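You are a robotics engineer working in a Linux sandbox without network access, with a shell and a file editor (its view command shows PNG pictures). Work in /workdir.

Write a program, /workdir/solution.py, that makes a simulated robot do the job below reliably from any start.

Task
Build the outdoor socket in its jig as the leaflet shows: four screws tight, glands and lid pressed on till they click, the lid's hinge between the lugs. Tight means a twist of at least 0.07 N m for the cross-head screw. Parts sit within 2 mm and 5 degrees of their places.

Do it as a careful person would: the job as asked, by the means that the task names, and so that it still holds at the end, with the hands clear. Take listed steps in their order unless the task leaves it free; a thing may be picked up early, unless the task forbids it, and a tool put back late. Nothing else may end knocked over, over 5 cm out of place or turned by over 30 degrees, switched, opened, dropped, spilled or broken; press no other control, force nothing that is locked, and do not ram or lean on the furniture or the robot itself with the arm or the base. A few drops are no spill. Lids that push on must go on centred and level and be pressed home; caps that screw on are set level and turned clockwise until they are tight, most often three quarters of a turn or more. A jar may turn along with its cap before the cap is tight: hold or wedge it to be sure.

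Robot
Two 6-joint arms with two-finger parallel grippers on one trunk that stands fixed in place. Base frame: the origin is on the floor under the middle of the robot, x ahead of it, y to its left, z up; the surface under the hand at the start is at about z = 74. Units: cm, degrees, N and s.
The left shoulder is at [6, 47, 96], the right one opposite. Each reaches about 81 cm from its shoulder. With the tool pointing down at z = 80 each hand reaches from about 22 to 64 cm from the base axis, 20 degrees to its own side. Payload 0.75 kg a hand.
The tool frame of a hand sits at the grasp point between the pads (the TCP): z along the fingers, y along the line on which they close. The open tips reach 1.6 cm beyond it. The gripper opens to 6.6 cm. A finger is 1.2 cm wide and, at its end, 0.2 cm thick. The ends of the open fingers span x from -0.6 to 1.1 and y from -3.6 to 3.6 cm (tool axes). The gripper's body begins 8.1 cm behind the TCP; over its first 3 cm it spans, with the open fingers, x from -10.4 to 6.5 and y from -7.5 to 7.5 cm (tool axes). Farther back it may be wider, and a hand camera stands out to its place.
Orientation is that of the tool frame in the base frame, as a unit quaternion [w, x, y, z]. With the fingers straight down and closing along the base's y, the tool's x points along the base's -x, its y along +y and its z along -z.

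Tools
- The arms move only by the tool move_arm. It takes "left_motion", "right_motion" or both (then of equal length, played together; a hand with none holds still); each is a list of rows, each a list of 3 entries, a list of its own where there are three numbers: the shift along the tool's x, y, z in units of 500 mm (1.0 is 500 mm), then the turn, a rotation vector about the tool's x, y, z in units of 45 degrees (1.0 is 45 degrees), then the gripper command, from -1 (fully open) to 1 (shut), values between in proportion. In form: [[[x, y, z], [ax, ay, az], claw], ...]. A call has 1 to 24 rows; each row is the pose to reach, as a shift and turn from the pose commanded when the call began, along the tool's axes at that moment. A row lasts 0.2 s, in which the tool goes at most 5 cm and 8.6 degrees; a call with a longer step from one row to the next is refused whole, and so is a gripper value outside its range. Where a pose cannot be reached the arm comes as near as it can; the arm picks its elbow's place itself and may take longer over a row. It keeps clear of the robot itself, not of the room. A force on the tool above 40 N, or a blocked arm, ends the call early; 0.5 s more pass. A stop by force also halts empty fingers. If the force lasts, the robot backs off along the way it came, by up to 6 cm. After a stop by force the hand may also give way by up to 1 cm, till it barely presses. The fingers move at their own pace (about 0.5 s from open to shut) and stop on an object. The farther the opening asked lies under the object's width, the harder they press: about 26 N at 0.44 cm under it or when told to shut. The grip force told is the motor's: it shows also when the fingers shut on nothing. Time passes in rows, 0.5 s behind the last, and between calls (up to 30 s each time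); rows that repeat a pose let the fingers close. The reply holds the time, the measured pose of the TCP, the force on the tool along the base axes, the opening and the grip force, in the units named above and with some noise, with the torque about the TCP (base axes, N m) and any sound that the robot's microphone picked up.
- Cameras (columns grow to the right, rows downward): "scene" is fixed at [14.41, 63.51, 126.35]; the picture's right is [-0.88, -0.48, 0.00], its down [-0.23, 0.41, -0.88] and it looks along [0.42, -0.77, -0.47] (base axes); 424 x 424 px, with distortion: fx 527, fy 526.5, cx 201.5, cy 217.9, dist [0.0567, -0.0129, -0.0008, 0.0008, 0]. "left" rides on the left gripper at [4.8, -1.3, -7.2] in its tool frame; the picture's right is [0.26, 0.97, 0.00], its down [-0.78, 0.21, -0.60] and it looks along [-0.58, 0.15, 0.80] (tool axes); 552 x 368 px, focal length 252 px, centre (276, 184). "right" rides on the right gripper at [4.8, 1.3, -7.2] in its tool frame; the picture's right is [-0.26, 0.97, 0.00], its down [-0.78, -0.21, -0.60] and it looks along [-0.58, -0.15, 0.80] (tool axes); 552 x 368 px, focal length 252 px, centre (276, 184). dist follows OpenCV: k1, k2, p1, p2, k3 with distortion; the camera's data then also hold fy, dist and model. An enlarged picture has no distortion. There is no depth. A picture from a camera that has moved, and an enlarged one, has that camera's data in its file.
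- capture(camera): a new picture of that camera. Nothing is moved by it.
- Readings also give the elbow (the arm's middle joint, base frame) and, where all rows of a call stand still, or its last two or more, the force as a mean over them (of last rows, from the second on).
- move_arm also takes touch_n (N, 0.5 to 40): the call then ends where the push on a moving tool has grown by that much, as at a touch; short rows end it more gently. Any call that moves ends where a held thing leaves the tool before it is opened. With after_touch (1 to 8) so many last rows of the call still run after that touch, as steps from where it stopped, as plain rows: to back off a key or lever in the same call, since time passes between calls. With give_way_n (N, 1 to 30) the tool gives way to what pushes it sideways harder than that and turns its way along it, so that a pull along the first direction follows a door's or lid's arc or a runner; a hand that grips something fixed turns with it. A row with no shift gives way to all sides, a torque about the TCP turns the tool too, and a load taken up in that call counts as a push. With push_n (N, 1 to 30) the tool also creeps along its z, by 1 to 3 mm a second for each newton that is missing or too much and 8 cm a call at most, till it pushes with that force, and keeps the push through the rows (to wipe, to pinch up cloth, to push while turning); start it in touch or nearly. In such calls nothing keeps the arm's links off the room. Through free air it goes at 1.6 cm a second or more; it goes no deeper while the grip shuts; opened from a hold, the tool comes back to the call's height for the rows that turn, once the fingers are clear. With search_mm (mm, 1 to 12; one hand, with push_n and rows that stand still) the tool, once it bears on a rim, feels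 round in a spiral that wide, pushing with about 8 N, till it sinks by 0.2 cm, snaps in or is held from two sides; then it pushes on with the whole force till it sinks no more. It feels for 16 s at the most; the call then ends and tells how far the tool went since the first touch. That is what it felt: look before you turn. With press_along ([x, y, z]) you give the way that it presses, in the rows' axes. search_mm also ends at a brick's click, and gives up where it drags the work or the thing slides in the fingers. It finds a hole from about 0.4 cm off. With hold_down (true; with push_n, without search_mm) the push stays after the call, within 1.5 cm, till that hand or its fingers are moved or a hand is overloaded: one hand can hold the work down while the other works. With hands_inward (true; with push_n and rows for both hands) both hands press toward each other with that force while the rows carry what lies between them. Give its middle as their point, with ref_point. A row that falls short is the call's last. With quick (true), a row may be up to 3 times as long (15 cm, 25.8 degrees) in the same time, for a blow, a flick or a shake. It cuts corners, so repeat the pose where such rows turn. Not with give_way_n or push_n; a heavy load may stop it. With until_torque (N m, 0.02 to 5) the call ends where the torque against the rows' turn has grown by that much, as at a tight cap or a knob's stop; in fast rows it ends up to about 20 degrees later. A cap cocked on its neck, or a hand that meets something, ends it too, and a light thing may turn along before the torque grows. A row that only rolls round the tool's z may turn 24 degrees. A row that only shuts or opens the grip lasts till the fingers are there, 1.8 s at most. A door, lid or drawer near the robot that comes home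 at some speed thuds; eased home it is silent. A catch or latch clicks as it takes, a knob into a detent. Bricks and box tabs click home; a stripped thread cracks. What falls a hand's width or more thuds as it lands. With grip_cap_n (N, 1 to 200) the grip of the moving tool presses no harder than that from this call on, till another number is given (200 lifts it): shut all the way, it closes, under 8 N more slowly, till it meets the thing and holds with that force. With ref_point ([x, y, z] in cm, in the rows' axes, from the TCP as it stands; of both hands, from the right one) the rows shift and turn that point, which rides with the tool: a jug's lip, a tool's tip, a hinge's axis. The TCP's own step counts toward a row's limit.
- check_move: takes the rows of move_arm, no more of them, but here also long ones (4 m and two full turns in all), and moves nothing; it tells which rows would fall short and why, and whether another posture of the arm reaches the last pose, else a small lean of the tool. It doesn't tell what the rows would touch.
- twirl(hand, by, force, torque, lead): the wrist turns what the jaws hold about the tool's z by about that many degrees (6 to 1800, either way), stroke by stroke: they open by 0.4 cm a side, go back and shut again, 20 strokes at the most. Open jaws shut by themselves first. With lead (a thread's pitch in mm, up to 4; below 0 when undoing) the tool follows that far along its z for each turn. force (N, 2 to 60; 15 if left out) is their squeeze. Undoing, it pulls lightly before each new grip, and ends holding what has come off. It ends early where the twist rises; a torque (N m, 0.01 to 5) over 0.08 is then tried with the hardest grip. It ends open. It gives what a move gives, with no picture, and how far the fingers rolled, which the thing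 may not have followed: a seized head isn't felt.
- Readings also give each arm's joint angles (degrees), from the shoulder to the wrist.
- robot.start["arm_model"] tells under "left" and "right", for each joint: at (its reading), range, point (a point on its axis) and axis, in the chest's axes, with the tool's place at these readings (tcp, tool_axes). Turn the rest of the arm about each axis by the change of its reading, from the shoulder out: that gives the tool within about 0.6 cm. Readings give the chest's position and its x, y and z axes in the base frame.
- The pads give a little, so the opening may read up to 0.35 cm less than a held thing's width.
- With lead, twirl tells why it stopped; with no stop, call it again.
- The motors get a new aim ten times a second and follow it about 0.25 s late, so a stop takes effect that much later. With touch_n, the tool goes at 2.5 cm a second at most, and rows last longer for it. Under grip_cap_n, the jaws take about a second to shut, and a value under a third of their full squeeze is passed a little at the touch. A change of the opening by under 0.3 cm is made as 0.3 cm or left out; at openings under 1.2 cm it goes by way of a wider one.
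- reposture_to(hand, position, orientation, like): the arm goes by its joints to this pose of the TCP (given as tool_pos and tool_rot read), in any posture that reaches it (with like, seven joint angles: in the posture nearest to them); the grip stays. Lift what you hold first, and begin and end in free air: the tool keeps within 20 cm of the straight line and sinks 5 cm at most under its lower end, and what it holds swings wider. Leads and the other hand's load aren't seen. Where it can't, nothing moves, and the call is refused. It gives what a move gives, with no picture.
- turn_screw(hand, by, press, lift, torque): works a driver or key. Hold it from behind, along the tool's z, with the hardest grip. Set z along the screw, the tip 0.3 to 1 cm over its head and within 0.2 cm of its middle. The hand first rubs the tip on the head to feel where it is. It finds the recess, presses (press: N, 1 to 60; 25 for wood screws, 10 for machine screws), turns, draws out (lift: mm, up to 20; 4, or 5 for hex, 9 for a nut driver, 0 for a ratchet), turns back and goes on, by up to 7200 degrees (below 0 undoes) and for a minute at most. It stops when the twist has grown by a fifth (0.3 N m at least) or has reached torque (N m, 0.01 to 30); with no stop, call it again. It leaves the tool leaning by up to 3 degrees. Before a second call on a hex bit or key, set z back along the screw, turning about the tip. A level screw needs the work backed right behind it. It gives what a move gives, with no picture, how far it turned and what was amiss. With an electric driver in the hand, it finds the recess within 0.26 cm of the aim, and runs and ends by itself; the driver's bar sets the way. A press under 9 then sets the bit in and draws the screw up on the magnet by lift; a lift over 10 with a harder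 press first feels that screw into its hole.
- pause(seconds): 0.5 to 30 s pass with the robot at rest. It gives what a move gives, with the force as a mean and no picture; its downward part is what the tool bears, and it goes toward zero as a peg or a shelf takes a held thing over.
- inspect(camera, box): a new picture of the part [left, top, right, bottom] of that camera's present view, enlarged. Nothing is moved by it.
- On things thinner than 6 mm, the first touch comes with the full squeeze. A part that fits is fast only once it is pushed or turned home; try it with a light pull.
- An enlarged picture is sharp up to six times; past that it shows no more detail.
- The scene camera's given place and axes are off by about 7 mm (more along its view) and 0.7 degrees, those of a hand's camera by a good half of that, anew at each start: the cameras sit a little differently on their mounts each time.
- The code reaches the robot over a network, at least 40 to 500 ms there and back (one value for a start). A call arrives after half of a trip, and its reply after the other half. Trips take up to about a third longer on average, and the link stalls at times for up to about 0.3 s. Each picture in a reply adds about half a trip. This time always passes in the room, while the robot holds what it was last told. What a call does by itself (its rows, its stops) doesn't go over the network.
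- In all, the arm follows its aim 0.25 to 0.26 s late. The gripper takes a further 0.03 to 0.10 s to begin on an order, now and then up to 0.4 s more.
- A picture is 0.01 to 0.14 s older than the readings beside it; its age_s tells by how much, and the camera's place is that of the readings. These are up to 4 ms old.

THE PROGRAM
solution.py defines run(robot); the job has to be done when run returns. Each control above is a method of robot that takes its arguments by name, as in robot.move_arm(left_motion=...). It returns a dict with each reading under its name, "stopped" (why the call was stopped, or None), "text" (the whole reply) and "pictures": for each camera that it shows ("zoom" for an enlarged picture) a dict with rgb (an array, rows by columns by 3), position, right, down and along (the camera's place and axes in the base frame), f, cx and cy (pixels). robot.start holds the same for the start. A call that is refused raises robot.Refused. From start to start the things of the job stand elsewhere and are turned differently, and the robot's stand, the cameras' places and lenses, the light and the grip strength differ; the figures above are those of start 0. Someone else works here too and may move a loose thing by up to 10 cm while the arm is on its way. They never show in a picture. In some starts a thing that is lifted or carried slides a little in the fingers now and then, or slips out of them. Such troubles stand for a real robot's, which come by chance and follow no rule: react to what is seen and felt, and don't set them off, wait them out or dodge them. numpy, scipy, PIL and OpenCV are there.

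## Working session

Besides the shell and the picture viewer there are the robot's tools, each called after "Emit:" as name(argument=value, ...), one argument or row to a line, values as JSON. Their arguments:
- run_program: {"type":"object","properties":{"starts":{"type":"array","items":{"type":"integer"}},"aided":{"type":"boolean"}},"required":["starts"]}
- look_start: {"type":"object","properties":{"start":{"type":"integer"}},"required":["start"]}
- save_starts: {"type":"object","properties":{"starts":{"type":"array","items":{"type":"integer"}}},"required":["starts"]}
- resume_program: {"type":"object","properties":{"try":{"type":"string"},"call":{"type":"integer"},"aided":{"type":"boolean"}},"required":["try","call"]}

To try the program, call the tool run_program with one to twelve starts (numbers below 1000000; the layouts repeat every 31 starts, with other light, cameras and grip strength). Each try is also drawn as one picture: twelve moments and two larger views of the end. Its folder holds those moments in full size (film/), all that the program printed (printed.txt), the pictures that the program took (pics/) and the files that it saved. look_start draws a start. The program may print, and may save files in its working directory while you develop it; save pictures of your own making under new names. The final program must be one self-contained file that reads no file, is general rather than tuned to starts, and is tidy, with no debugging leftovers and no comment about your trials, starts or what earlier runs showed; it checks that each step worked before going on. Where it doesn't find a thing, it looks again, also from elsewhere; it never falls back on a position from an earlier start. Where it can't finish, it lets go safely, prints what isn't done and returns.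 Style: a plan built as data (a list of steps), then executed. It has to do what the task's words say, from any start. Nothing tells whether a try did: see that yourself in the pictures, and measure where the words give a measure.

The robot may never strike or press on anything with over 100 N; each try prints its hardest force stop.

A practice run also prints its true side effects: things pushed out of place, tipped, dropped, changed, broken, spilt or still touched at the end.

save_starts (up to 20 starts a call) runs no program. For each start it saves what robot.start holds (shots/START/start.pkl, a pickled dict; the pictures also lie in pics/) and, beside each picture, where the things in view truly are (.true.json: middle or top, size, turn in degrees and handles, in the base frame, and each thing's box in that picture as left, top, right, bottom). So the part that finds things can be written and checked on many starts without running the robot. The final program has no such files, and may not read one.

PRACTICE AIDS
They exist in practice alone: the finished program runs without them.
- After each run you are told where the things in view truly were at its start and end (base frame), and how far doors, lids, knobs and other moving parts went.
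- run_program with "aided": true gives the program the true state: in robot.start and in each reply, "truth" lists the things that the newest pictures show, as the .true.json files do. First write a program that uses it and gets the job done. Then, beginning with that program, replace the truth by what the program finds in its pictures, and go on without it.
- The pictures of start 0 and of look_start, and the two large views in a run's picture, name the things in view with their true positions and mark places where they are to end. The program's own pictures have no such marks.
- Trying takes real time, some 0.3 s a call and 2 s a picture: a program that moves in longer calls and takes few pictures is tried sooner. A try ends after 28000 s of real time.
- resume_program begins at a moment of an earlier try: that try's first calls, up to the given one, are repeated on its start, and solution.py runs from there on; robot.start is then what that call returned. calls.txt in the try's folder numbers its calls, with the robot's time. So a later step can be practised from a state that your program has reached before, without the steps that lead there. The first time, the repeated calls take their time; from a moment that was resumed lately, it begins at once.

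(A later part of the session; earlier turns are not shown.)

```bash
cd /workdir; cat src/70_eyes.py src/88_plan.py src/90_run.py
```

```text
# ---------------------------------------------------------------- looking

# Where a hand goes to look over the bench: side, TCP, heading and lean.
LOOKOUTS = [('right', (33, -12, 105), 0, 0), ('right', (36, -27, 106), 0, 0), ('left', (33, 12, 105), 0, 0),
            ('left', (38, 25, 104), 0, 0), ('right', (42, -8, 103), 10, 8), ('left', (46, 12, 103), -10, 8),
            ('right', (26, -14, 106), 0, -10), ('left', (25, 20, 106), 0, -10), ('left', (34, 4, 102), -30, 10),
            ('right', (34, -4, 102), 35, 10), ('right', (32, -24, 105), -25, 5), ('left', (34, 26, 104), 25, 5)]
STARES = [(23, True), (35, True), (10, True), (0, False), (15, False), (30, False)]    # the hand's lean, and its being flipped
CONTRASTS = {'white': ('slate', 'brown', 'blue'), 'blue': ('slate', 'brown', 'white', 'steel'), 'dark': ('white',), 'brown': ()}


def colour_masks(rgb, table):
    """Which pixels are blue, white, dark or brown beside the table's wood."""
    c = np.log(rgb + 8)
    c -= np.median(c[table], 0)
    cool, light, green = c[..., 2] - c[..., 0], c[..., 1], c[..., 2] - c[..., 1]
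    blue = (cool > 1.0) & (green > 0.55)
    return {'blue': blue, 'white': (cool > 0.22) & (light > -0.55) & ~blue,
            'dark': (cool > 0) & (light < -0.55) & ~blue,
            'brown': (light < -0.5) & (c[..., 0] - light > 0.03) & (cool < 0.45)}


class Eyes(Bench):
    """Finds the things in the pictures of the hands' cameras."""

    def calibrate(self, arm):
        """Finds how the camera sits on the hand from the fingers' outline, against the brightest that was behind it."""
        data = dict(self.robot.start['pictures'][arm.side])
        for k, (_, position, heading, lean) in enumerate(look for look in LOOKOUTS if look[0] == arm.side):
            self.travel(arm, pose(position, pointing(heading, lean)))
            data['rgb'] = np.maximum(data['rgb'], self.snap(arm).rgb)
            fit = refine(Picture(data), make_fingers(OPEN), inv(arm.camera), prior=spread(0.6, 1.0, 0.6, 0.6),
                         widths=(14, 10, 7, 4, 2, 1, 0.8), spacing=2)
            print('  calib', arm.side, fit.score, untwist(inv(arm.camera) @ inv(fit.T)))  # DEV
            if fit.score > 0.95 - 0.04 * k and norm(rotvec(fit.T @ arm.camera)) < 2:
                arm.camera = inv(fit.T)
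                return
        raise Trouble('the %s fingers do not show clearly' % arm.side)

    def snap(self, arm, points=None, margin=0.5):
        """A new picture, enlarged on these points."""
        box = np.r_[0, 0, arm.lens.size]
        if points is not None:
            C = apply(inv(arm.T @ arm.camera), points)
            u = np.clip(arm.lens.pixels(C), 0, arm.lens.size)
            half = (u.max(0) - u.min(0)) / 2 + margin * arm.lens.f / max(C[:, 2].mean(), 3)
            half = np.clip((half / arm.lens.size).max(), 1 / 12, 0.5) * arm.lens.size
            middle = np.clip((u.max(0) + u.min(0)) / 2, half, arm.lens.size - half)
            box = np.r_[middle - half, middle + half]
        return Picture(self.robot.inspect(camera=arm.side, box=[int(round(v)) for v in box])['pictures']['zoom'])

    def around(self, arm, thing, T):
        """The shapes that may hide a thing at T or lie behind it, in the camera's frame."""
        view = inv(arm.T @ arm.camera)
        shapes = [(make_fingers(round(arm.width, 2)), inv(arm.camera))]
        sight = apply(view @ T, thing.shape.centre)
        things = [(t, t.T) for t in self.placed(*(t for t, _ in thing.holds))]
        for t, place in things + [(a.held, a.T @ a.grip) for a in self.arms if a.held]:
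            centre = apply(view @ place, t.shape.centre)
            spans = np.degrees(t.radius / norm(centre) + thing.radius / norm(sight))
            if t is not thing and angle_between(centre, sight) < 1.2 * spans:
                shapes.append((t.shape, view @ place))
        return shapes

    def match(self, arm, pic, thing, guesses, reach, prior):
        """The pose within `reach` of one of the guesses that suits the picture best, in the camera's frame."""
        view = inv(arm.T @ arm.camera)
        scale = pic.f / max(apply(view @ guesses[0], thing.shape.centre)[2], 3)
        grain = float(np.clip(0.03 * thing.radius * scale, 1, 6))
        fine = max(0.028 * scale, 1.2)
        others = self.around(arm, thing, guesses[0])
        starts = [(view @ T, view @ T) for T in guesses]
        width = max(0.6 * reach * scale, 2)
        if width > 2.5 * grain or len(guesses) > 3:
            starts = sweep(pic, thing.look, [T for T, _ in starts], reach * scale, others, grain, keep=3)
            width = 2.2 * grain
        widths = np.geomspace(width, max(0.6 * grain, 1), 3)
        fits = [(refine(pic, thing.look, T, others, prior, mean, widths), mean) for T, mean in starts]
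        if not fits:
            return Fit(view @ guesses[0])
        best, mean = max(fits, key=lambda f: f[0].score * f[0].count / (f[0].count + 15))
        best = refine(pic, thing.look, best.T, others, prior, mean, (max(0.35 * grain, fine), fine), spacing=3)
        if len(guesses) > 1 and best.score > 0.4:
            quarters = [best.T @ turned(Z * a) for a in range(0, thing.period, 90)]
            best = max([refine(pic, thing.look, T, others, prior, T, (2 * fine, fine), 3) for T in quarters],
                       key=lambda f: f.evidence, default=best)
        whole = pic.pixels(apply(best.T, thing.spots))
        hidden = cast(others, pic.rays(whole))[0] < apply(best.T, thing.shape.centre)[2] - thing.radius
        best.shown = np.mean(pic.holds(whole) & ~hidden)
        return best

    @staticmethod
    def play(thing, slack, turn):
        """Covariance of a thing's pose, if it may have slid by `slack` and turned by `turn`."""
        sway = 0.1 if thing.fixed else 6 if thing.fallen else 1
        return inv(spread(slack / 2 + 0.01, 0.04 * sway, 0.4 * sway, turn / 2 + 0.05, thing.up))

    def anchor(self, arm, thing, fit):
        """Corrects the arm by what is known of a thing's pose, and a loose thing's pose by the arm.

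        Gives False if a fixed thing is seen where it cannot be.
        """
        seen, noise = arm.camera @ fit.T, inv(fit.info + 1e-4 * np.eye(6))
        if thing.fixed:
            agrees = arm.correct(seen, noise, thing.T, self.play(thing, 0, 0)) is not None
            if not agrees:
                arm.forget()
            return agrees
        now = arm.T @ seen
        known = levelled(pose(np.r_[now[:2, 3], thing.T[2, 3]], now), thing.up)
        likeliest = arm.correct(seen, noise, known, self.play(thing, 40, 100))
        thing.put(now if likeliest is None else likeliest)
        return True

    def locate(self, arm, thing, slack=0.0, turn=0.0):
        """Looks at a thing that should lie within `slack` cm and `turn` degrees of where it is thought to."""
        arm.age()
        doubt = arm.doubt(thing.T)
        reach = 3 * blur(doubt) + slack
        pic = self.snap(arm, apply(thing.T, thing.look.points), reach + 0.2)
        dot = not thing.period and abs(thing.up[2]) > 0.9          # it shows neither a turn nor its distance
        yaws = [0] if dot else np.arange(-(turn // 8), turn // 8 + 1) * 8
        fit = self.match(arm, pic, thing, thing.spun(thing.T, yaws), reach, inv(3 * doubt + self.play(thing, slack, turn)))
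        if fit.score < min(0.36 + 0.08 * reach + (not thing.fixed), thing.sure) or fit.count < 35:
            return False
        if not dot:
            return self.anchor(arm, thing, fit)
        eye = arm.T @ arm.camera
        sight = eye[:3, :3] @ fit.T[:3, 3]
        thing.put(pose(eye[:3, 3] + sight * (thing.T - eye)[2, 3] / sight[2], thing.T))
        return True

    def regard(self, arm, slack=0.1, turn=1.0):
        """Looks how the part lies in the fingers."""
        thing, T = arm.held, arm.T @ arm.grip
        pic = self.snap(arm, apply(T, thing.focus), 0.7)
        fit = self.match(arm, pic, thing, [T], 2 * slack, spread(slack, slack, turn, turn))
        if fit.score < SURE + 0.05:
            moved = self.match(arm, pic, thing, [T], 0.8, spread(0.4, 0.4, 8, 8))
            between_fingers = abs(apply(arm.camera @ moved.T @ inv(arm.grip), TIP)[1]) < 0.25
            if between_fingers and moved.evidence > fit.evidence + 0.08 * fit.count:
                fit = moved
        found = fit.score > SURE and fit.count > 40
        if found:
            arm.grip = arm.camera @ fit.T
        return found

    def ground(self, places, thing):
        """The height at which a thing would come to lie at each of these places."""
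        eye = np.array([45, 0, 1000.0])
        below = [(t.shape, pose(-eye) @ t.T) for t in (self.jig, self.stand, self.block, self.box, self.insert)
                 if t in self.placed(thing)]
        return eye[2] + (TABLE - eye[2]) * np.minimum(cast(below, at_height(places, TABLE) - eye)[0], 1)

    def spots(self, arm, pic, thing):
        """Places on the bench where the picture has a patch of the thing's colour and size."""
        view, cell = inv(arm.T @ arm.camera), 0.5
        grid = np.stack(np.meshgrid(np.arange(20, BACK, cell), np.arange(-44, 44, cell), indexing='ij'), -1)

        def pixels(z):
            return pic.pixels(apply(view, np.dstack([grid, np.broadcast_to(z, grid.shape[:2])])))

        rays = pic.rays(np.mgrid[2:pic.size[1]:4, 2:pic.size[0]:4].reshape(2, -1).T[:, ::-1])
        _, material, owner = cast([(make_fingers(round(arm.width, 2)), inv(arm.camera))] +
                                  [(t.shape, view @ t.T) for t in self.placed(thing) if t.colour], rays)
        hidden = (owner >= 0) & ~np.isin(material, [MATERIAL[m] for m in CONTRASTS[thing.colour] if thing.fallen])
        hidden = cv2.dilate(hidden.reshape((pic.size[1] + 1) // 4, -1).astype(np.uint8), np.ones((3, 3)))
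        hidden = cv2.resize(hidden, tuple(pic.size), interpolation=cv2.INTER_NEAREST) > 0
        u = pixels(TABLE)
        u = u[pic.holds(u)].astype(int)
        u = u[~hidden[u[:, 1], u[:, 0]]]
        if len(u) < 50:
            return []
        mask = colour_masks(pic.smooth, (u[:, 1], u[:, 0]))[thing.colour] & ~hidden
        if thing.fallen:
            body, base = apply(thing.rests[0], thing.shape.points), self.ground(grid.reshape(-1, 2), thing)
        else:
            body, base = thing.shape.solids[0].points, np.full(grid.size // 2, thing.height)
        base = base.reshape(grid.shape[:2])
        u = pixels(base + body[:, 2].mean()).astype(np.float32)
        top = cv2.remap(mask.astype(np.float32), u[..., 0], u[..., 1], cv2.INTER_LINEAR)
        size = np.sqrt(np.prod(np.ptp(body[:, :2], axis=0))) / cell
        top = cv2.morphologyEx(top, cv2.MORPH_CLOSE, np.ones((int(min(size, 10)) | 1,) * 2), borderValue=0)
        patch = cv2.GaussianBlur(top, (0, 0), 0.35 * size) - 0.8 * cv2.GaussianBlur(top, (0, 0), 0.9 * size)
        if thing.fallen:
            patch /= 1 + (norm(grid - thing.last_seen[:2], axis=2) / 25) ** 2
        found = []
        while len(found) < 5 and patch.max() > (0.05 if thing.fallen else 0.09):
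            best = np.unravel_index(patch.argmax(), patch.shape)
            patch[norm(grid - grid[best], axis=2) < max(size * cell, 2)] = 0
            found.append(flat(*grid[best], base[best]))
        return found

    def likely(self, arm, pic, thing):
        """Poses at which a wide picture may show the thing, the best first."""
        fits = [self.match(arm, pic, thing, thing.facings(T, 12), 1 + 0.4 * thing.radius, spread(3, 1.5, 3, 10))
                for T in self.spots(arm, pic, thing)]
        fits = sorted((f for f in fits if f.shown > 0.6 and f.score > 0.4), key=lambda f: -f.score)
        return [arm.T @ arm.camera @ f.T for f in fits[:2]]

    def discover(self, arm, pic, thing):
        """Looks for a thing in a wide picture, and makes sure of it in an enlarged one."""
        for T in self.likely(arm, pic, thing):
            close = self.snap(arm, apply(T, thing.shape.points), 1.2)
            fit = self.match(arm, close, thing, thing.facings(T, 10), 1.0, inv(3 * arm.doubt(T) + inv(spread(3, 3, 1, 10))))
            seen = arm.T @ arm.camera @ fit.T
            upright = angle_between(seen[:3, 2], Z) < 10 and abs(seen[2, 3] - thing.height) < 3.5
            if fit.score > SURE and fit.shown > 0.6 and upright:
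                fit.T = fit.T @ turned(Z * (wrap(yaw_of(seen), thing.period) - yaw_of(seen)))
                thing.T = pose(Z * thing.height)
                if thing is self.jig:
                    self.square_up(arm, fit)
                else:
                    self.anchor(arm, thing, fit)
                return True
        return False

    def leaning(self, arm, pic, thing, T, reach):
        """The best fit for a thing that hangs askew on something, and so lies higher than it would at T."""
        def askew(rest):
            middle = apply(T @ rest, thing.shape.centre)
            sight = middle - (arm.T @ arm.camera)[:3, 3]
            return [pose(middle + sight / sight[2] * 0.4 * thing.radius, rot(np.r_[tilt, 0])) @ pose(-middle) @ F
                    for tilt in np.vstack([ring(15, 6), ring(32, 10)]) for F in thing.facings(T @ rest, 18)]

        prior = spread(2, 2, 12, 12)
        fit = max((self.match(arm, pic, thing, askew(rest), reach, prior) for rest in thing.rests), key=lambda f: f.evidence)
        seen, centre = arm.T @ arm.camera @ fit.T, thing.shape.centre
        sides = [seen @ pose(centre, R) @ pose(-centre) for R in Rotation.create_group('O').as_matrix()] * (thing is self.box)
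        return max([fit] + [self.match(arm, pic, thing, [side], 0.6, prior) for side in sides], key=lambda f: f.evidence)

    def recover(self, arm, pic, thing):
        """Looks for a thing that may have fallen on any of its sides, and on top of something."""
        def clear(fit):
            return fit.evidence > 0.42 * fit.count and fit.shown > 0.6 and fit.count > 100

        for T in self.spots(arm, pic, thing):
            reach = 1 + 0.3 * thing.radius
            close = self.snap(arm, apply(T, prism(ring(thing.radius, 8), 0, thing.radius)), reach)
            fits = [(self.match(arm, close, thing, thing.facings(T @ rest, 12), reach,
                                spread(2, 1, 1.5, 10, rest[2, :3])), rest) for rest in thing.rests]
            fit, rest = max(fits, key=lambda f: f[0].evidence)
            beside = self.room(np.array([[*T[:2, 3], TABLE + 1, 0]]), self.placed(), False) < 0.8 * thing.radius
            askew = self.leaning(arm, close, thing, T, reach) if beside and not clear(fit) else fit
            if clear(askew) and askew.evidence > fit.evidence + 0.05 * askew.count:
                thing.T = arm.T @ arm.camera @ askew.T
                return True
            if fit.score > SURE and fit.shown > 0.6 and fit.count > 40:
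                thing.T = seen = arm.T @ arm.camera @ fit.T
                rest = max(thing.alike(rest), key=lambda alike: alike[2, :3] @ seen[2, :3])
                height = min(TABLE, *self.ground(thing.middle[None, :2], thing), key=lambda z: abs(z + rest[2, 3] - seen[2, 3]))
                thing.T = pose(Z * height) @ rest
                return self.anchor(arm, thing, fit)
        return False

    def viewpoints(self, point, distance):
        """Arms with postures from which their cameras look down on a point from different sides, the steepest first."""
        found, best = [], []
        for arm, (lean, flipped), heading in itertools.product(self.arms, STARES, range(-60, 91, 30)):
            R = pointing(heading * arm.sign, lean) @ rot(Z * 180 * flipped)
            sight = R @ arm.camera[:3, :3] @ unit(np.array([0, -0.25, 1]))
            q = arm.solve(pose(point - distance * sight - R @ arm.camera[:3, 3], R), spare=5)
            if q is not None and not arm.held and self.room(self.balls(arm, q, OPEN), self.placed()) > 2.5:
                found.append((angle_between(sight, -Z) + 0.1 * arm.apart(q, arm.q), sight, arm, q))
        for view in sorted(found, key=lambda f: f[0]):
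            if all(angle_between(view[1], other[1]) > 20 for other in best):
                best.append(view)
        return [view[2:] for view in best[:2]]

    def search(self, things):
        """Looks over the bench from one place after another, first where they were last, till all of these things are found."""
        lost = [t for t in things if t.T is None]
        views = [view for t in lost if t.last_seen is not None for view in self.viewpoints(t.last_seen, 26)]
        views += [(getattr(self, side), pose(position, pointing(heading, lean))) for side, position, heading, lean in LOOKOUTS]
        for arm, place in views:
            if all(t.T is not None for t in things):
                return
            if not arm.held and arm.claw > -1:
                arm.jaws(OPEN)
            self.travel(arm, place)
            arm.age()
            if self.jig.fixed and self.in_view(arm, self.jig, arm.T) > 0.45:
                self.locate(arm, self.jig)
            pic = self.snap(arm)
            for thing in (t for t in things if t.T is None):
                (self.recover if thing.fallen else self.discover)(arm, pic, thing)
        lost = [t.name for t in things if t.T is None]
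        if lost:
            raise Trouble('could not find the ' + ', the '.join(lost))

    def square_up(self, arm, fit):
        """Takes the jig, which is bolted square to the bench, as the measure of all places and directions."""
        seen, self.jig.fixed = arm.camera @ fit.T, True
        found = arm.correct(seen, inv(fit.info), flat(*(arm.T @ seen)[:2, 3], PLATE), self.play(self.jig, 40, 0), np.inf)
        self.jig.T = flat(*found[:2, 3], PLATE)

    @staticmethod
    def in_view(arm, thing, tool):
        """The share of a thing that the camera sees past the fingers and what they hold, with the tool at that pose."""
        points = apply(inv(tool @ arm.camera) @ thing.T, thing.spots)
        shapes = [(make_fingers(round(arm.width, 2)), inv(arm.camera))]
        shapes += [(arm.held.shape, inv(arm.camera) @ arm.grip)] if arm.held else []
        return np.mean(arm.lens.holds(arm.lens.pixels(points)) & (cast(shapes, points)[2] < 0))


# ---------------------------------------------------------------- the plan

PLAN = [
    ('see how the cameras sit', Job.calibrate_cameras),
    ('find the jig and see how the arms read', Job.calibrate_arms),
    ('find the parts and the driver', Job.survey),
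    ('set the box into the jig', Job.seat_box),
    ('lay the terminal strip into the box', Job.lay_strip),
    ('get the terminal strip into its pocket', Job.nudge_strip),
    ('press in the right gland', Job.seat_gland, 0),
    ('press in the left gland', Job.seat_gland, 1),
    ('lay the gasket on the box', Job.seat_gasket),
    ('set the insert on the gasket', Job.seat_insert),
    *[('stand screw %d in its hole' % (k + 1), Job.seat_screw, k) for k in range(4)],
    *[('drive screw %d tight' % (k + 1), Job.drive, k) for k in (0, 3, 1, 2)],
    ('put the driver back', Job.stow_driver),
    ('press the lid on', Job.seat_lid),
    ('take the hands clear', Job.clear_hands),
]


def attempt(job, task, step, arguments):
    """Does a step, and again if it goes wrong.  Tells whether it worked in the end."""
    for _ in range(7):
        try:
            step(job, *arguments)
            return True
        except (Trouble, job.robot.Refused) as trouble:
            print('Trying to %s: %s' % (task, trouble))
    return False


def run(robot):
    job = Job(robot)
    for number, (task, step, *arguments) in enumerate(PLAN):
        if not attempt(job, task, step, arguments):
            job.give_up()
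            print('Not done: ' + '; '.join(left[0] for left in PLAN[number:]))
            return
    print('The socket is built.')
```

```bash
cd /workdir; cat src/80_hands.py src/83_driver.py
```

```text
# ---------------------------------------------------------------- picking up and setting down

RELAYS = [(x, y) for x in (29, 32, 35, 38, 41, 44) for y in range(-18, 19, 3)]


class Hands(Eyes):
    """Picks parts up, and passes them from hand to hand or from grip to grip by way of the table."""

    def risk(self, arm, part, grip, T, obstacles, seated=False):
        """How awkward it is for an arm to hold a part at T, coming from above or along the seat's axis; inf if it cannot."""
        tool = T @ grip.T
        if tool[2, 2] > -0.15:
            return np.inf
        drop, lift, opening = (T[:3, 2] * grip.drop, T[:3, 2] * part.lift, grip.loose) if seated else (0, Z * 3, grip.opening)
        way = arm.through([pose(lift) @ tool, pose(drop) @ tool], spare=2.5)
        if way is None:
            return np.inf
        above, q = way
        balls = np.vstack([self.balls(arm, p, opening, False) for p in (q, above)])
        tips, body = (self.room(balls[which], obstacles, False) for which in (balls[:, 3] == 0, balls[:, 3] > 0))
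        if tips < part.gap or body < 0 or balls[:, 2].min() < TABLE - 0.1 and part is not self.gasket:
            return np.inf
        cramp = min(arm.leeway(q), arm.leeway(above), 15)
        straight = min(abs(q[4]), abs(above[4]))
        near = 0.3 / (min(tips, 2) - part.gap + 0.2) + 1 / (min(body, 2.5) + 0.3) - 0.35
        near += 2.5 * max(1.5 - self.room(balls[balls[:, 3] > 0], [t for t in obstacles if t is self.driver]), 0)
        stretch = max(45 - q[2], 0) / 20 + 250 / min(q[2], above[2]) ** 2
        return near + 3 / cramp + max(20 - straight, 0) / 10 + grip.cost / 2 + seated * (stretch + grip.drop_cost)

    def choices(self, part, ways, poses, seated=False):
        """For each arm and grip that can hold the part in one of these poses: the least risk, and that pose."""
        obstacles, found = self.placed(part), {}
        for arm, grip, T in itertools.product(self.arms, ways, poses):
            risk = self.risk(arm, part, grip, T, obstacles, seated)
            if risk < found.get((arm, grip), (np.inf,))[0]:
                found[arm, grip] = risk, T
        return found

    def relays(self, part, rests, away=0.0):
        """Poses on the table at free places that both hands reach, at least so far from where the part is."""
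        def space(place):
            ball = np.array([[*place, TABLE + 5, 0]])
            return min([6.0] + [t.shape.distance(apply(inv(t.T), ball[:, :3] - Z * h))[0] - part.radius
                                for t in self.placed(part) for h in (4.5, 2)])

        def rank(place):
            far = max(norm(arm.shoulder[:2] - place) for arm in self.arms)
            return max(far - 56, 0) + 2 * (6 - space(place)) + 0.05 * norm(part.T[:2, 3] - place)

        best = []
        for place in sorted(RELAYS, key=rank):
            if space(place) > 1.5 and norm(part.T[:2, 3] - place) > away and all(norm(np.subtract(place, p)) > 5 for p in best):
                best.append(place)
        return [T for place in best[:4] for rest in rests
                for T in part.facings(flat(*place, TABLE) @ rest, 60 if part.round and rest[2, 2] > 0.9 else 15)]

    def first_move(self, part, starts, ends, relays):
        """The arm, the grip, the poses between which to move the part, and whether that is one of the ends and no relay."""
        def cheapest(options, poses, bound):
            """The best of these ways to hold the part that also works in one of the poses."""
            found = (bound,)
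            for (arm, grip), (risk, T) in options:
                for place in poses if risk + grip.cost / 2 + 0.35 < found[0] else ():
                    if not grip.rough or place[2, :3] @ T[2, :3] > 0.95:
                        found = min(found, (risk + self.risk(arm, part, grip, place, obstacles), arm, grip, T, place),
                                    key=lambda f: f[0])
            return found

        obstacles = self.placed(part)
        best = min(((risk + ends[key][0], *key, T, ends[key][1], True) for key, (risk, T) in starts.items() if key in ends),
                   key=lambda move: move[0], default=(np.inf,))
        starts, ends = (sorted(options.items(), key=lambda option: option[1][0]) for options in (starts, ends))
        for relay in relays if starts and ends else ():
            poses = part.alike(relay)[::2 if part.round else 1]
            onward = cheapest(ends, poses, best[0] - starts[0][1][0] - 0.5)
            there = cheapest(starts, poses, best[0] - onward[0] - 0.2) if len(onward) > 1 else ()
            if len(there) > 1:
                best = (there[0] + onward[0] + 0.2, *there[1:], False)
        return best[1:]

    def plan(self, part, aside=False):
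        """The next move with a part: the arm, the grip, the pose to bring it to, and whether that is its seat.

        None if there is no way.  With `aside` the part is only to be put elsewhere on the table.
        """
        pinches = part.pinches()
        starts = {**self.choices(part, part.grips, part.alike(part.T)), **self.choices(part, pinches, [part.T])}
        ends = self.choices(part, part.grips, part.alike(self.jig.T @ part.seat)[:None if part.round else 1], True)
        upright = [rest for rest in part.rests if rest[2, 2] > 0.9]
        same = [max(part.rests, key=lambda rest: max(T[2, :3] @ part.up for T in part.alike(rest)))] * bool(part.tumbled)
        better = [rest for rest in part.rests if 0.5 < rest[2, 2] - part.up[2] < 1.6]
        if aside:
            ends = {(arm, copy.copy(grip)): end for (arm, grip), end in ends.items()}
        move = self.first_move(part, starts, ends, self.relays(part, upright + same, 12 * aside))
        seated = bool(move) and move[-1]
        if not move and starts and ends and better:
            ends = self.choices(part, [grip for grip in pinches if not grip.rough],
                                [T for relay in self.relays(part, better)[::2] for T in part.alike(relay)[::1 + 3 * part.round]])
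            move = self.first_move(part, starts, ends, self.relays(part, same))
        if not move:
            return None
        arm, grip, start, goal, _ = move
        grip.cost += 0.3                       # so that another one gets its turn if this one fails
        grip = copy.copy(grip)
        grip.T = inv(part.T) @ start @ grip.T
        return arm, grip, goal @ inv(start) @ part.T, seated

    def carrier(self, part):
        """The stand if the part is on it, else the part itself."""
        return self.stand if any(held is part for held, _ in self.stand.holds) else part

    def holder(self, thing):
        return next((arm for arm in self.arms if arm.held is thing), None)

    def pick(self, arm, part, grip):
        """Takes hold of a part and lifts it.  Gives False if it lies elsewhere than was thought."""
        def above(height):
            """The tool's pose on its way in, where the fingers' ends are so far over the part's top."""
            T = part.T @ grip.T
            return T @ pose(Z * (height + part.heights.max() - apply(T, TIP)[2]) / T[2, 2])

        before, onward = part.T, [part.T @ grip.T, pose(Z * 3) @ part.T @ grip.T]
        arm.jaws(grip.opening)
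        self.travel(arm, onward[1] if arm.through([above(2.5), *onward]) is None else above(2.5), *onward)
        carrier = self.carrier(part)
        if not (self.locate(arm, carrier, 1.0, 8) and (carrier is part or self.locate(arm, part, 0.4, 8))):
            carrier.lose()
            return False
        moved = untwist(inv(before) @ part.T)
        if norm(moved[:3]) > 2.5 or norm(moved[3:]) > 20 or self.risk(arm, part, grip, part.T, self.placed(part)) == np.inf:
            return False
        for _ in range(4):
            arm.go(above(0.6), rest=2)
            if not self.locate(arm, part, 0.1):
                return False
            if norm(arm.off(above(0.6))) < 0.3:
                break
        goal = part.T @ grip.T
        floor = part.heights.min() if part.tumbled else TABLE
        dig = floor - apply(goal, hand_cloud(grip.opening, arm.sign)[:, :3])[:, 2].min()
        within = min(0.15, (grip.opening - grip.width) / 4)
        if dig > -0.3 * part.tumbled:
            arm.settle(pose(Z * (dig + 0.3)) @ goal, within=within, depth=0.15)
            arm.feel(pose(Z * dig) @ goal, -Z, 0.6, step=0.12)
        else:
            if within < 0.12:
                arm.settle(above(0.3), goal[:3, 2], within=within)
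            arm.settle(goal, goal[:3, 2], within=0.15, depth=0.1, tries=8)
        tool = arm.T
        arm.jaws(0, part.squeeze)
        if not grip.least < arm.width < grip.width + 0.3:
            arm.jaws(grip.opening)
            arm.go(above(2))
            return False
        arm.held, arm.grip, arm.grasped = part, inv(tool) @ part.T, arm.width
        arm.grip[1, 3] = inv(grip.T)[1, 3]
        for thing in self.things:
            thing.hold([h for h in thing.holds if thing is not part and h[0] is not part])
        arm.go(pose(Z * 3) @ arm.T, step=0.6, rest=2)
        arm.lifted = arm.q
        if not grip.rough:
            self.regard(arm, 0.15, 2)
        return True

    def release(self, arm, opening):
        part, arm.held = arm.held, None
        part.T = arm.T @ arm.grip
        arm.jaws(opening)
        return part

    def set_down(self, arm, grip, T):
        """Sets the held part on the table."""
        part = arm.held
        self.travel(arm, pose(Z * 3) @ T @ inv(arm.grip), T @ inv(arm.grip))
        if not grip.rough:
            self.regard(arm)
        tool = T @ inv(arm.grip)
        arm.go(pose(Z * 1.0) @ tool, step=0.5)
        arm.feel(tool, -Z, 1.2, apply(arm.grip, part.shape.centre))
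        arm.push([np.zeros(3)])
        self.release(arm, grip.opening)
        part.T, part.fallen = levelled(pose(np.r_[part.T[:2, 3], T[2, 3]], part.T), T[2, :3]), True
        arm.go(pose(Z * 3.5) @ arm.T, rest=2)
        if not self.locate(arm, part, 0.8, 48 if grip.rough else 8):
            part.lose()

    def put_down(self, arm):
        """Sets the held part on the table in the easiest way that there is."""
        part, grip = arm.held, copy.copy(self.errand[1])
        part.T, grip.T = arm.T @ arm.grip, inv(arm.grip)
        obstacles = self.placed(part)
        poses = [T for relay in self.relays(part, part.rests) for T in part.alike(relay)[::1 + part.round]]
        risks = [self.risk(arm, part, grip, T, obstacles) + 3 * (1 - T[2, 2]) for T in poses]
        if min(risks, default=np.inf) < np.inf:
            self.set_down(arm, grip, poses[np.argmin(risks)])

# ---------------------------------------------------------------- the electric driver

DRIVER_GRIPS = [Grip(4.2, 6.0, z, heading, 82, True, 0.4, 0, z / 10 + abs(heading) / 5)
                for z in (15.5, 17, 18.5) for heading in (0, -4, 4, -8, 8, -12, 12)]
DRIVER_WEIGHT = 4.0
RAKE_TILTS = (0, 15, -15)


class Driving(Hands):
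    """Works the electric driver.  The hand holds it from the side, so that its camera sees the bit."""

    def comfort(self, arm, poses, opening, obstacles):
        """How much room the joints and the hand have in these tool poses; below 0 if they will not do."""
        way = arm.through(poses)
        if way is None:
            return -9.0
        return min(min(3.0, (arm.leeway(q) - 2) / 4, (abs(q[4]) - 15) / 8, self.room(self.balls(arm, q, opening, False), obstacles))
                   for q in way)

    def take_driver(self, height=0.0):
        """Takes the driver out of its block, holding it at least so far from its tip."""
        driver = self.driver

        def poses(grip):
            T = driver.T @ grip.T
            return [T @ pose(-Z * 7), T, pose(Z * 8.5) @ T]

        def merit(arm, grip):
            return self.comfort(arm, poses(grip), grip.opening, self.placed(driver)) - grip.cost

        self.search([driver])
        arm = min(self.arms, key=lambda arm: norm(arm.shoulder - driver.middle))
        ways = [grip for grip in DRIVER_GRIPS if grip.T[2, 3] > height]
        grip = max(ways, key=lambda grip: merit(arm, grip))
        arm.jaws(grip.opening)
        self.travel(arm, *poses(grip))
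        if not self.locate(arm, driver, 1.0, 8):
            driver.lose()
            raise Trouble('the driver is not where it was')
        grip = max(ways, key=lambda grip: merit(arm, grip))
        driver.hold([])
        for back in (5, 3.2):
            arm.go(driver.T @ grip.T @ pose(-Z * back), rest=2)
            self.locate(arm, driver, 0.2)
        T = driver.T @ grip.T
        arm.settle(T, T[:3, 2], within=0.12, depth=0.12)
        tool = arm.T
        arm.jaws(0)
        arm.held, arm.grip, arm.grasped = driver, inv(tool) @ driver.T, arm.width
        arm.sag += arm.give(arm.q, -Z * DRIVER_WEIGHT, TIP)
        arm.go(pose(Z * 8.5) @ tool, step=0.7, rest=2)
        self.regard(arm, 0.3, 5)
        return arm

    def stance(self, arm, tip, stroke=np.zeros(3), headings=range(-80, 81, 10), tilts=(0,)):
        """The driver's pose with its bit at that point in which the arm has most room, also after a stroke; and that room."""
        def rated(heading, tilt):
            T = flat(*tip, heading) @ turned(Y * tilt)
            poses = [pose(shift) @ T @ inv(arm.grip) for shift in (Z * 3, Z * 0, stroke)]
            return T, self.comfort(arm, poses, arm.width, obstacles) - abs(heading - np.median(headings)) / 400 - abs(tilt) / 100

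        obstacles = self.placed()
        return max(itertools.starmap(rated, itertools.product(headings, tilts)), key=lambda way: way[1])

    @staticmethod
    def behind(part, way):
        """Where the bit comes down to push a part that way."""
        points = apply(part.T, part.shape.points)
        tip = part.middle + way * (((points - part.middle) @ way).min() - 0.8)
        return np.r_[tip[:2], part.heights.min() + min(np.ptp(part.heights) / 5, 0.35)]

    def clearing(self, arm, part):
        """The nearest place where a hand gets at a part from many sides, and to which it can slide straight."""
        def free(shift):
            points = [apply(pose(shift * k) @ part.T, part.spots) + Z * 0.3 for k in np.linspace(0, 1, 10)]
            gaps = [self.room(np.c_[p, np.zeros(len(p))], obstacles, False) for p in points]
            bit = self.behind(part, unit(shift)) + np.outer(np.arange(0.5, 9, 0.5), Z)
            return (all(gap > min(gaps[0] - 0.05 + 0.15 * k, 0.25 if raised else 1.0) for k, gap in enumerate(gaps)) and
                    self.room(np.c_[bit, np.zeros(len(bit))], obstacles) > 0.35)

        def reached(shift):
            tips = [self.behind(part, unit(shift)) + shift * k for k in (0, 1, 0.5)]
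            return all(self.stance(arm, tip, unit(shift) * 2, tilts=RAKE_TILTS)[1] > 0.3 for tip in tips)

        def sides(shift):
            T = flat(*(part.middle + shift)[:2], TABLE + min(np.ptp(part.heights) * 0.8, 3.6))
            return len({heading for heading, grip in probes for arm in self.arms
                        if self.risk(arm, part, grip, T, obstacles) < 1.8})

        obstacles, raised = self.placed(part), part.heights.min() > TABLE + 0.5
        probes = [(heading, grip) for heading in range(-90, 91, 15) for grip in grips(0, OPEN, 0, (heading,), (22, 36, 48))]
        for shift in (np.r_[way, 0] * far for far in range(3, 28, 2) for way in ring(1, 24)):
            if free(shift) and sides(shift) >= 5 and reached(shift):
                return part.middle + shift
        part.lose()
        raise Trouble('there is no room to move the %s to' % part.name)

    def rake(self, part):
        """Pushes a part along with the driver's bit, stroke by stroke, to where a hand reaches it."""
        def stroke():
            way = (goal - part.middle) * (1, 1, 0)
            return self.behind(part, unit(way)), unit(way) * min(norm(way) + 1, 4.2)

        arm = self.holder(self.driver) or self.take_driver(18)
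        goal, part.fallen = self.clearing(arm, part), True
        for _ in range(20):
            if norm((goal - part.middle)[:2]) < 1.5:
                return
            T, comfort = self.stance(arm, *stroke(), tilts=RAKE_TILTS)
            if comfort < -0.2:
                raise Trouble('the driver does not get behind the ' + part.name)
            self.travel(arm, pose(Z * 3) @ T @ inv(arm.grip), T @ inv(arm.grip), margin=1.0)
            self.regard(arm)
            before = part.middle
            if not self.locate(arm, part, 1.0, 16):
                raise Trouble('the %s does not show' % part.name)
            goal = goal + part.middle - before
            tip, shift = stroke()
            tool = pose(tip, T) @ inv(arm.grip)
            for step in (Z * 3, Z * 0, shift, shift * 0.85, shift * 0.85 + Z * 3):
                arm.go(pose(step) @ tool, step=0.4)
            part.T = pose(shift * 0.6) @ part.T
            if part.heights.min() > TABLE + 0.5 or not self.locate(arm, part, 2.0, 56):
                part.lose()
                self.search([part])
                if self.plan(part):
                    return
```

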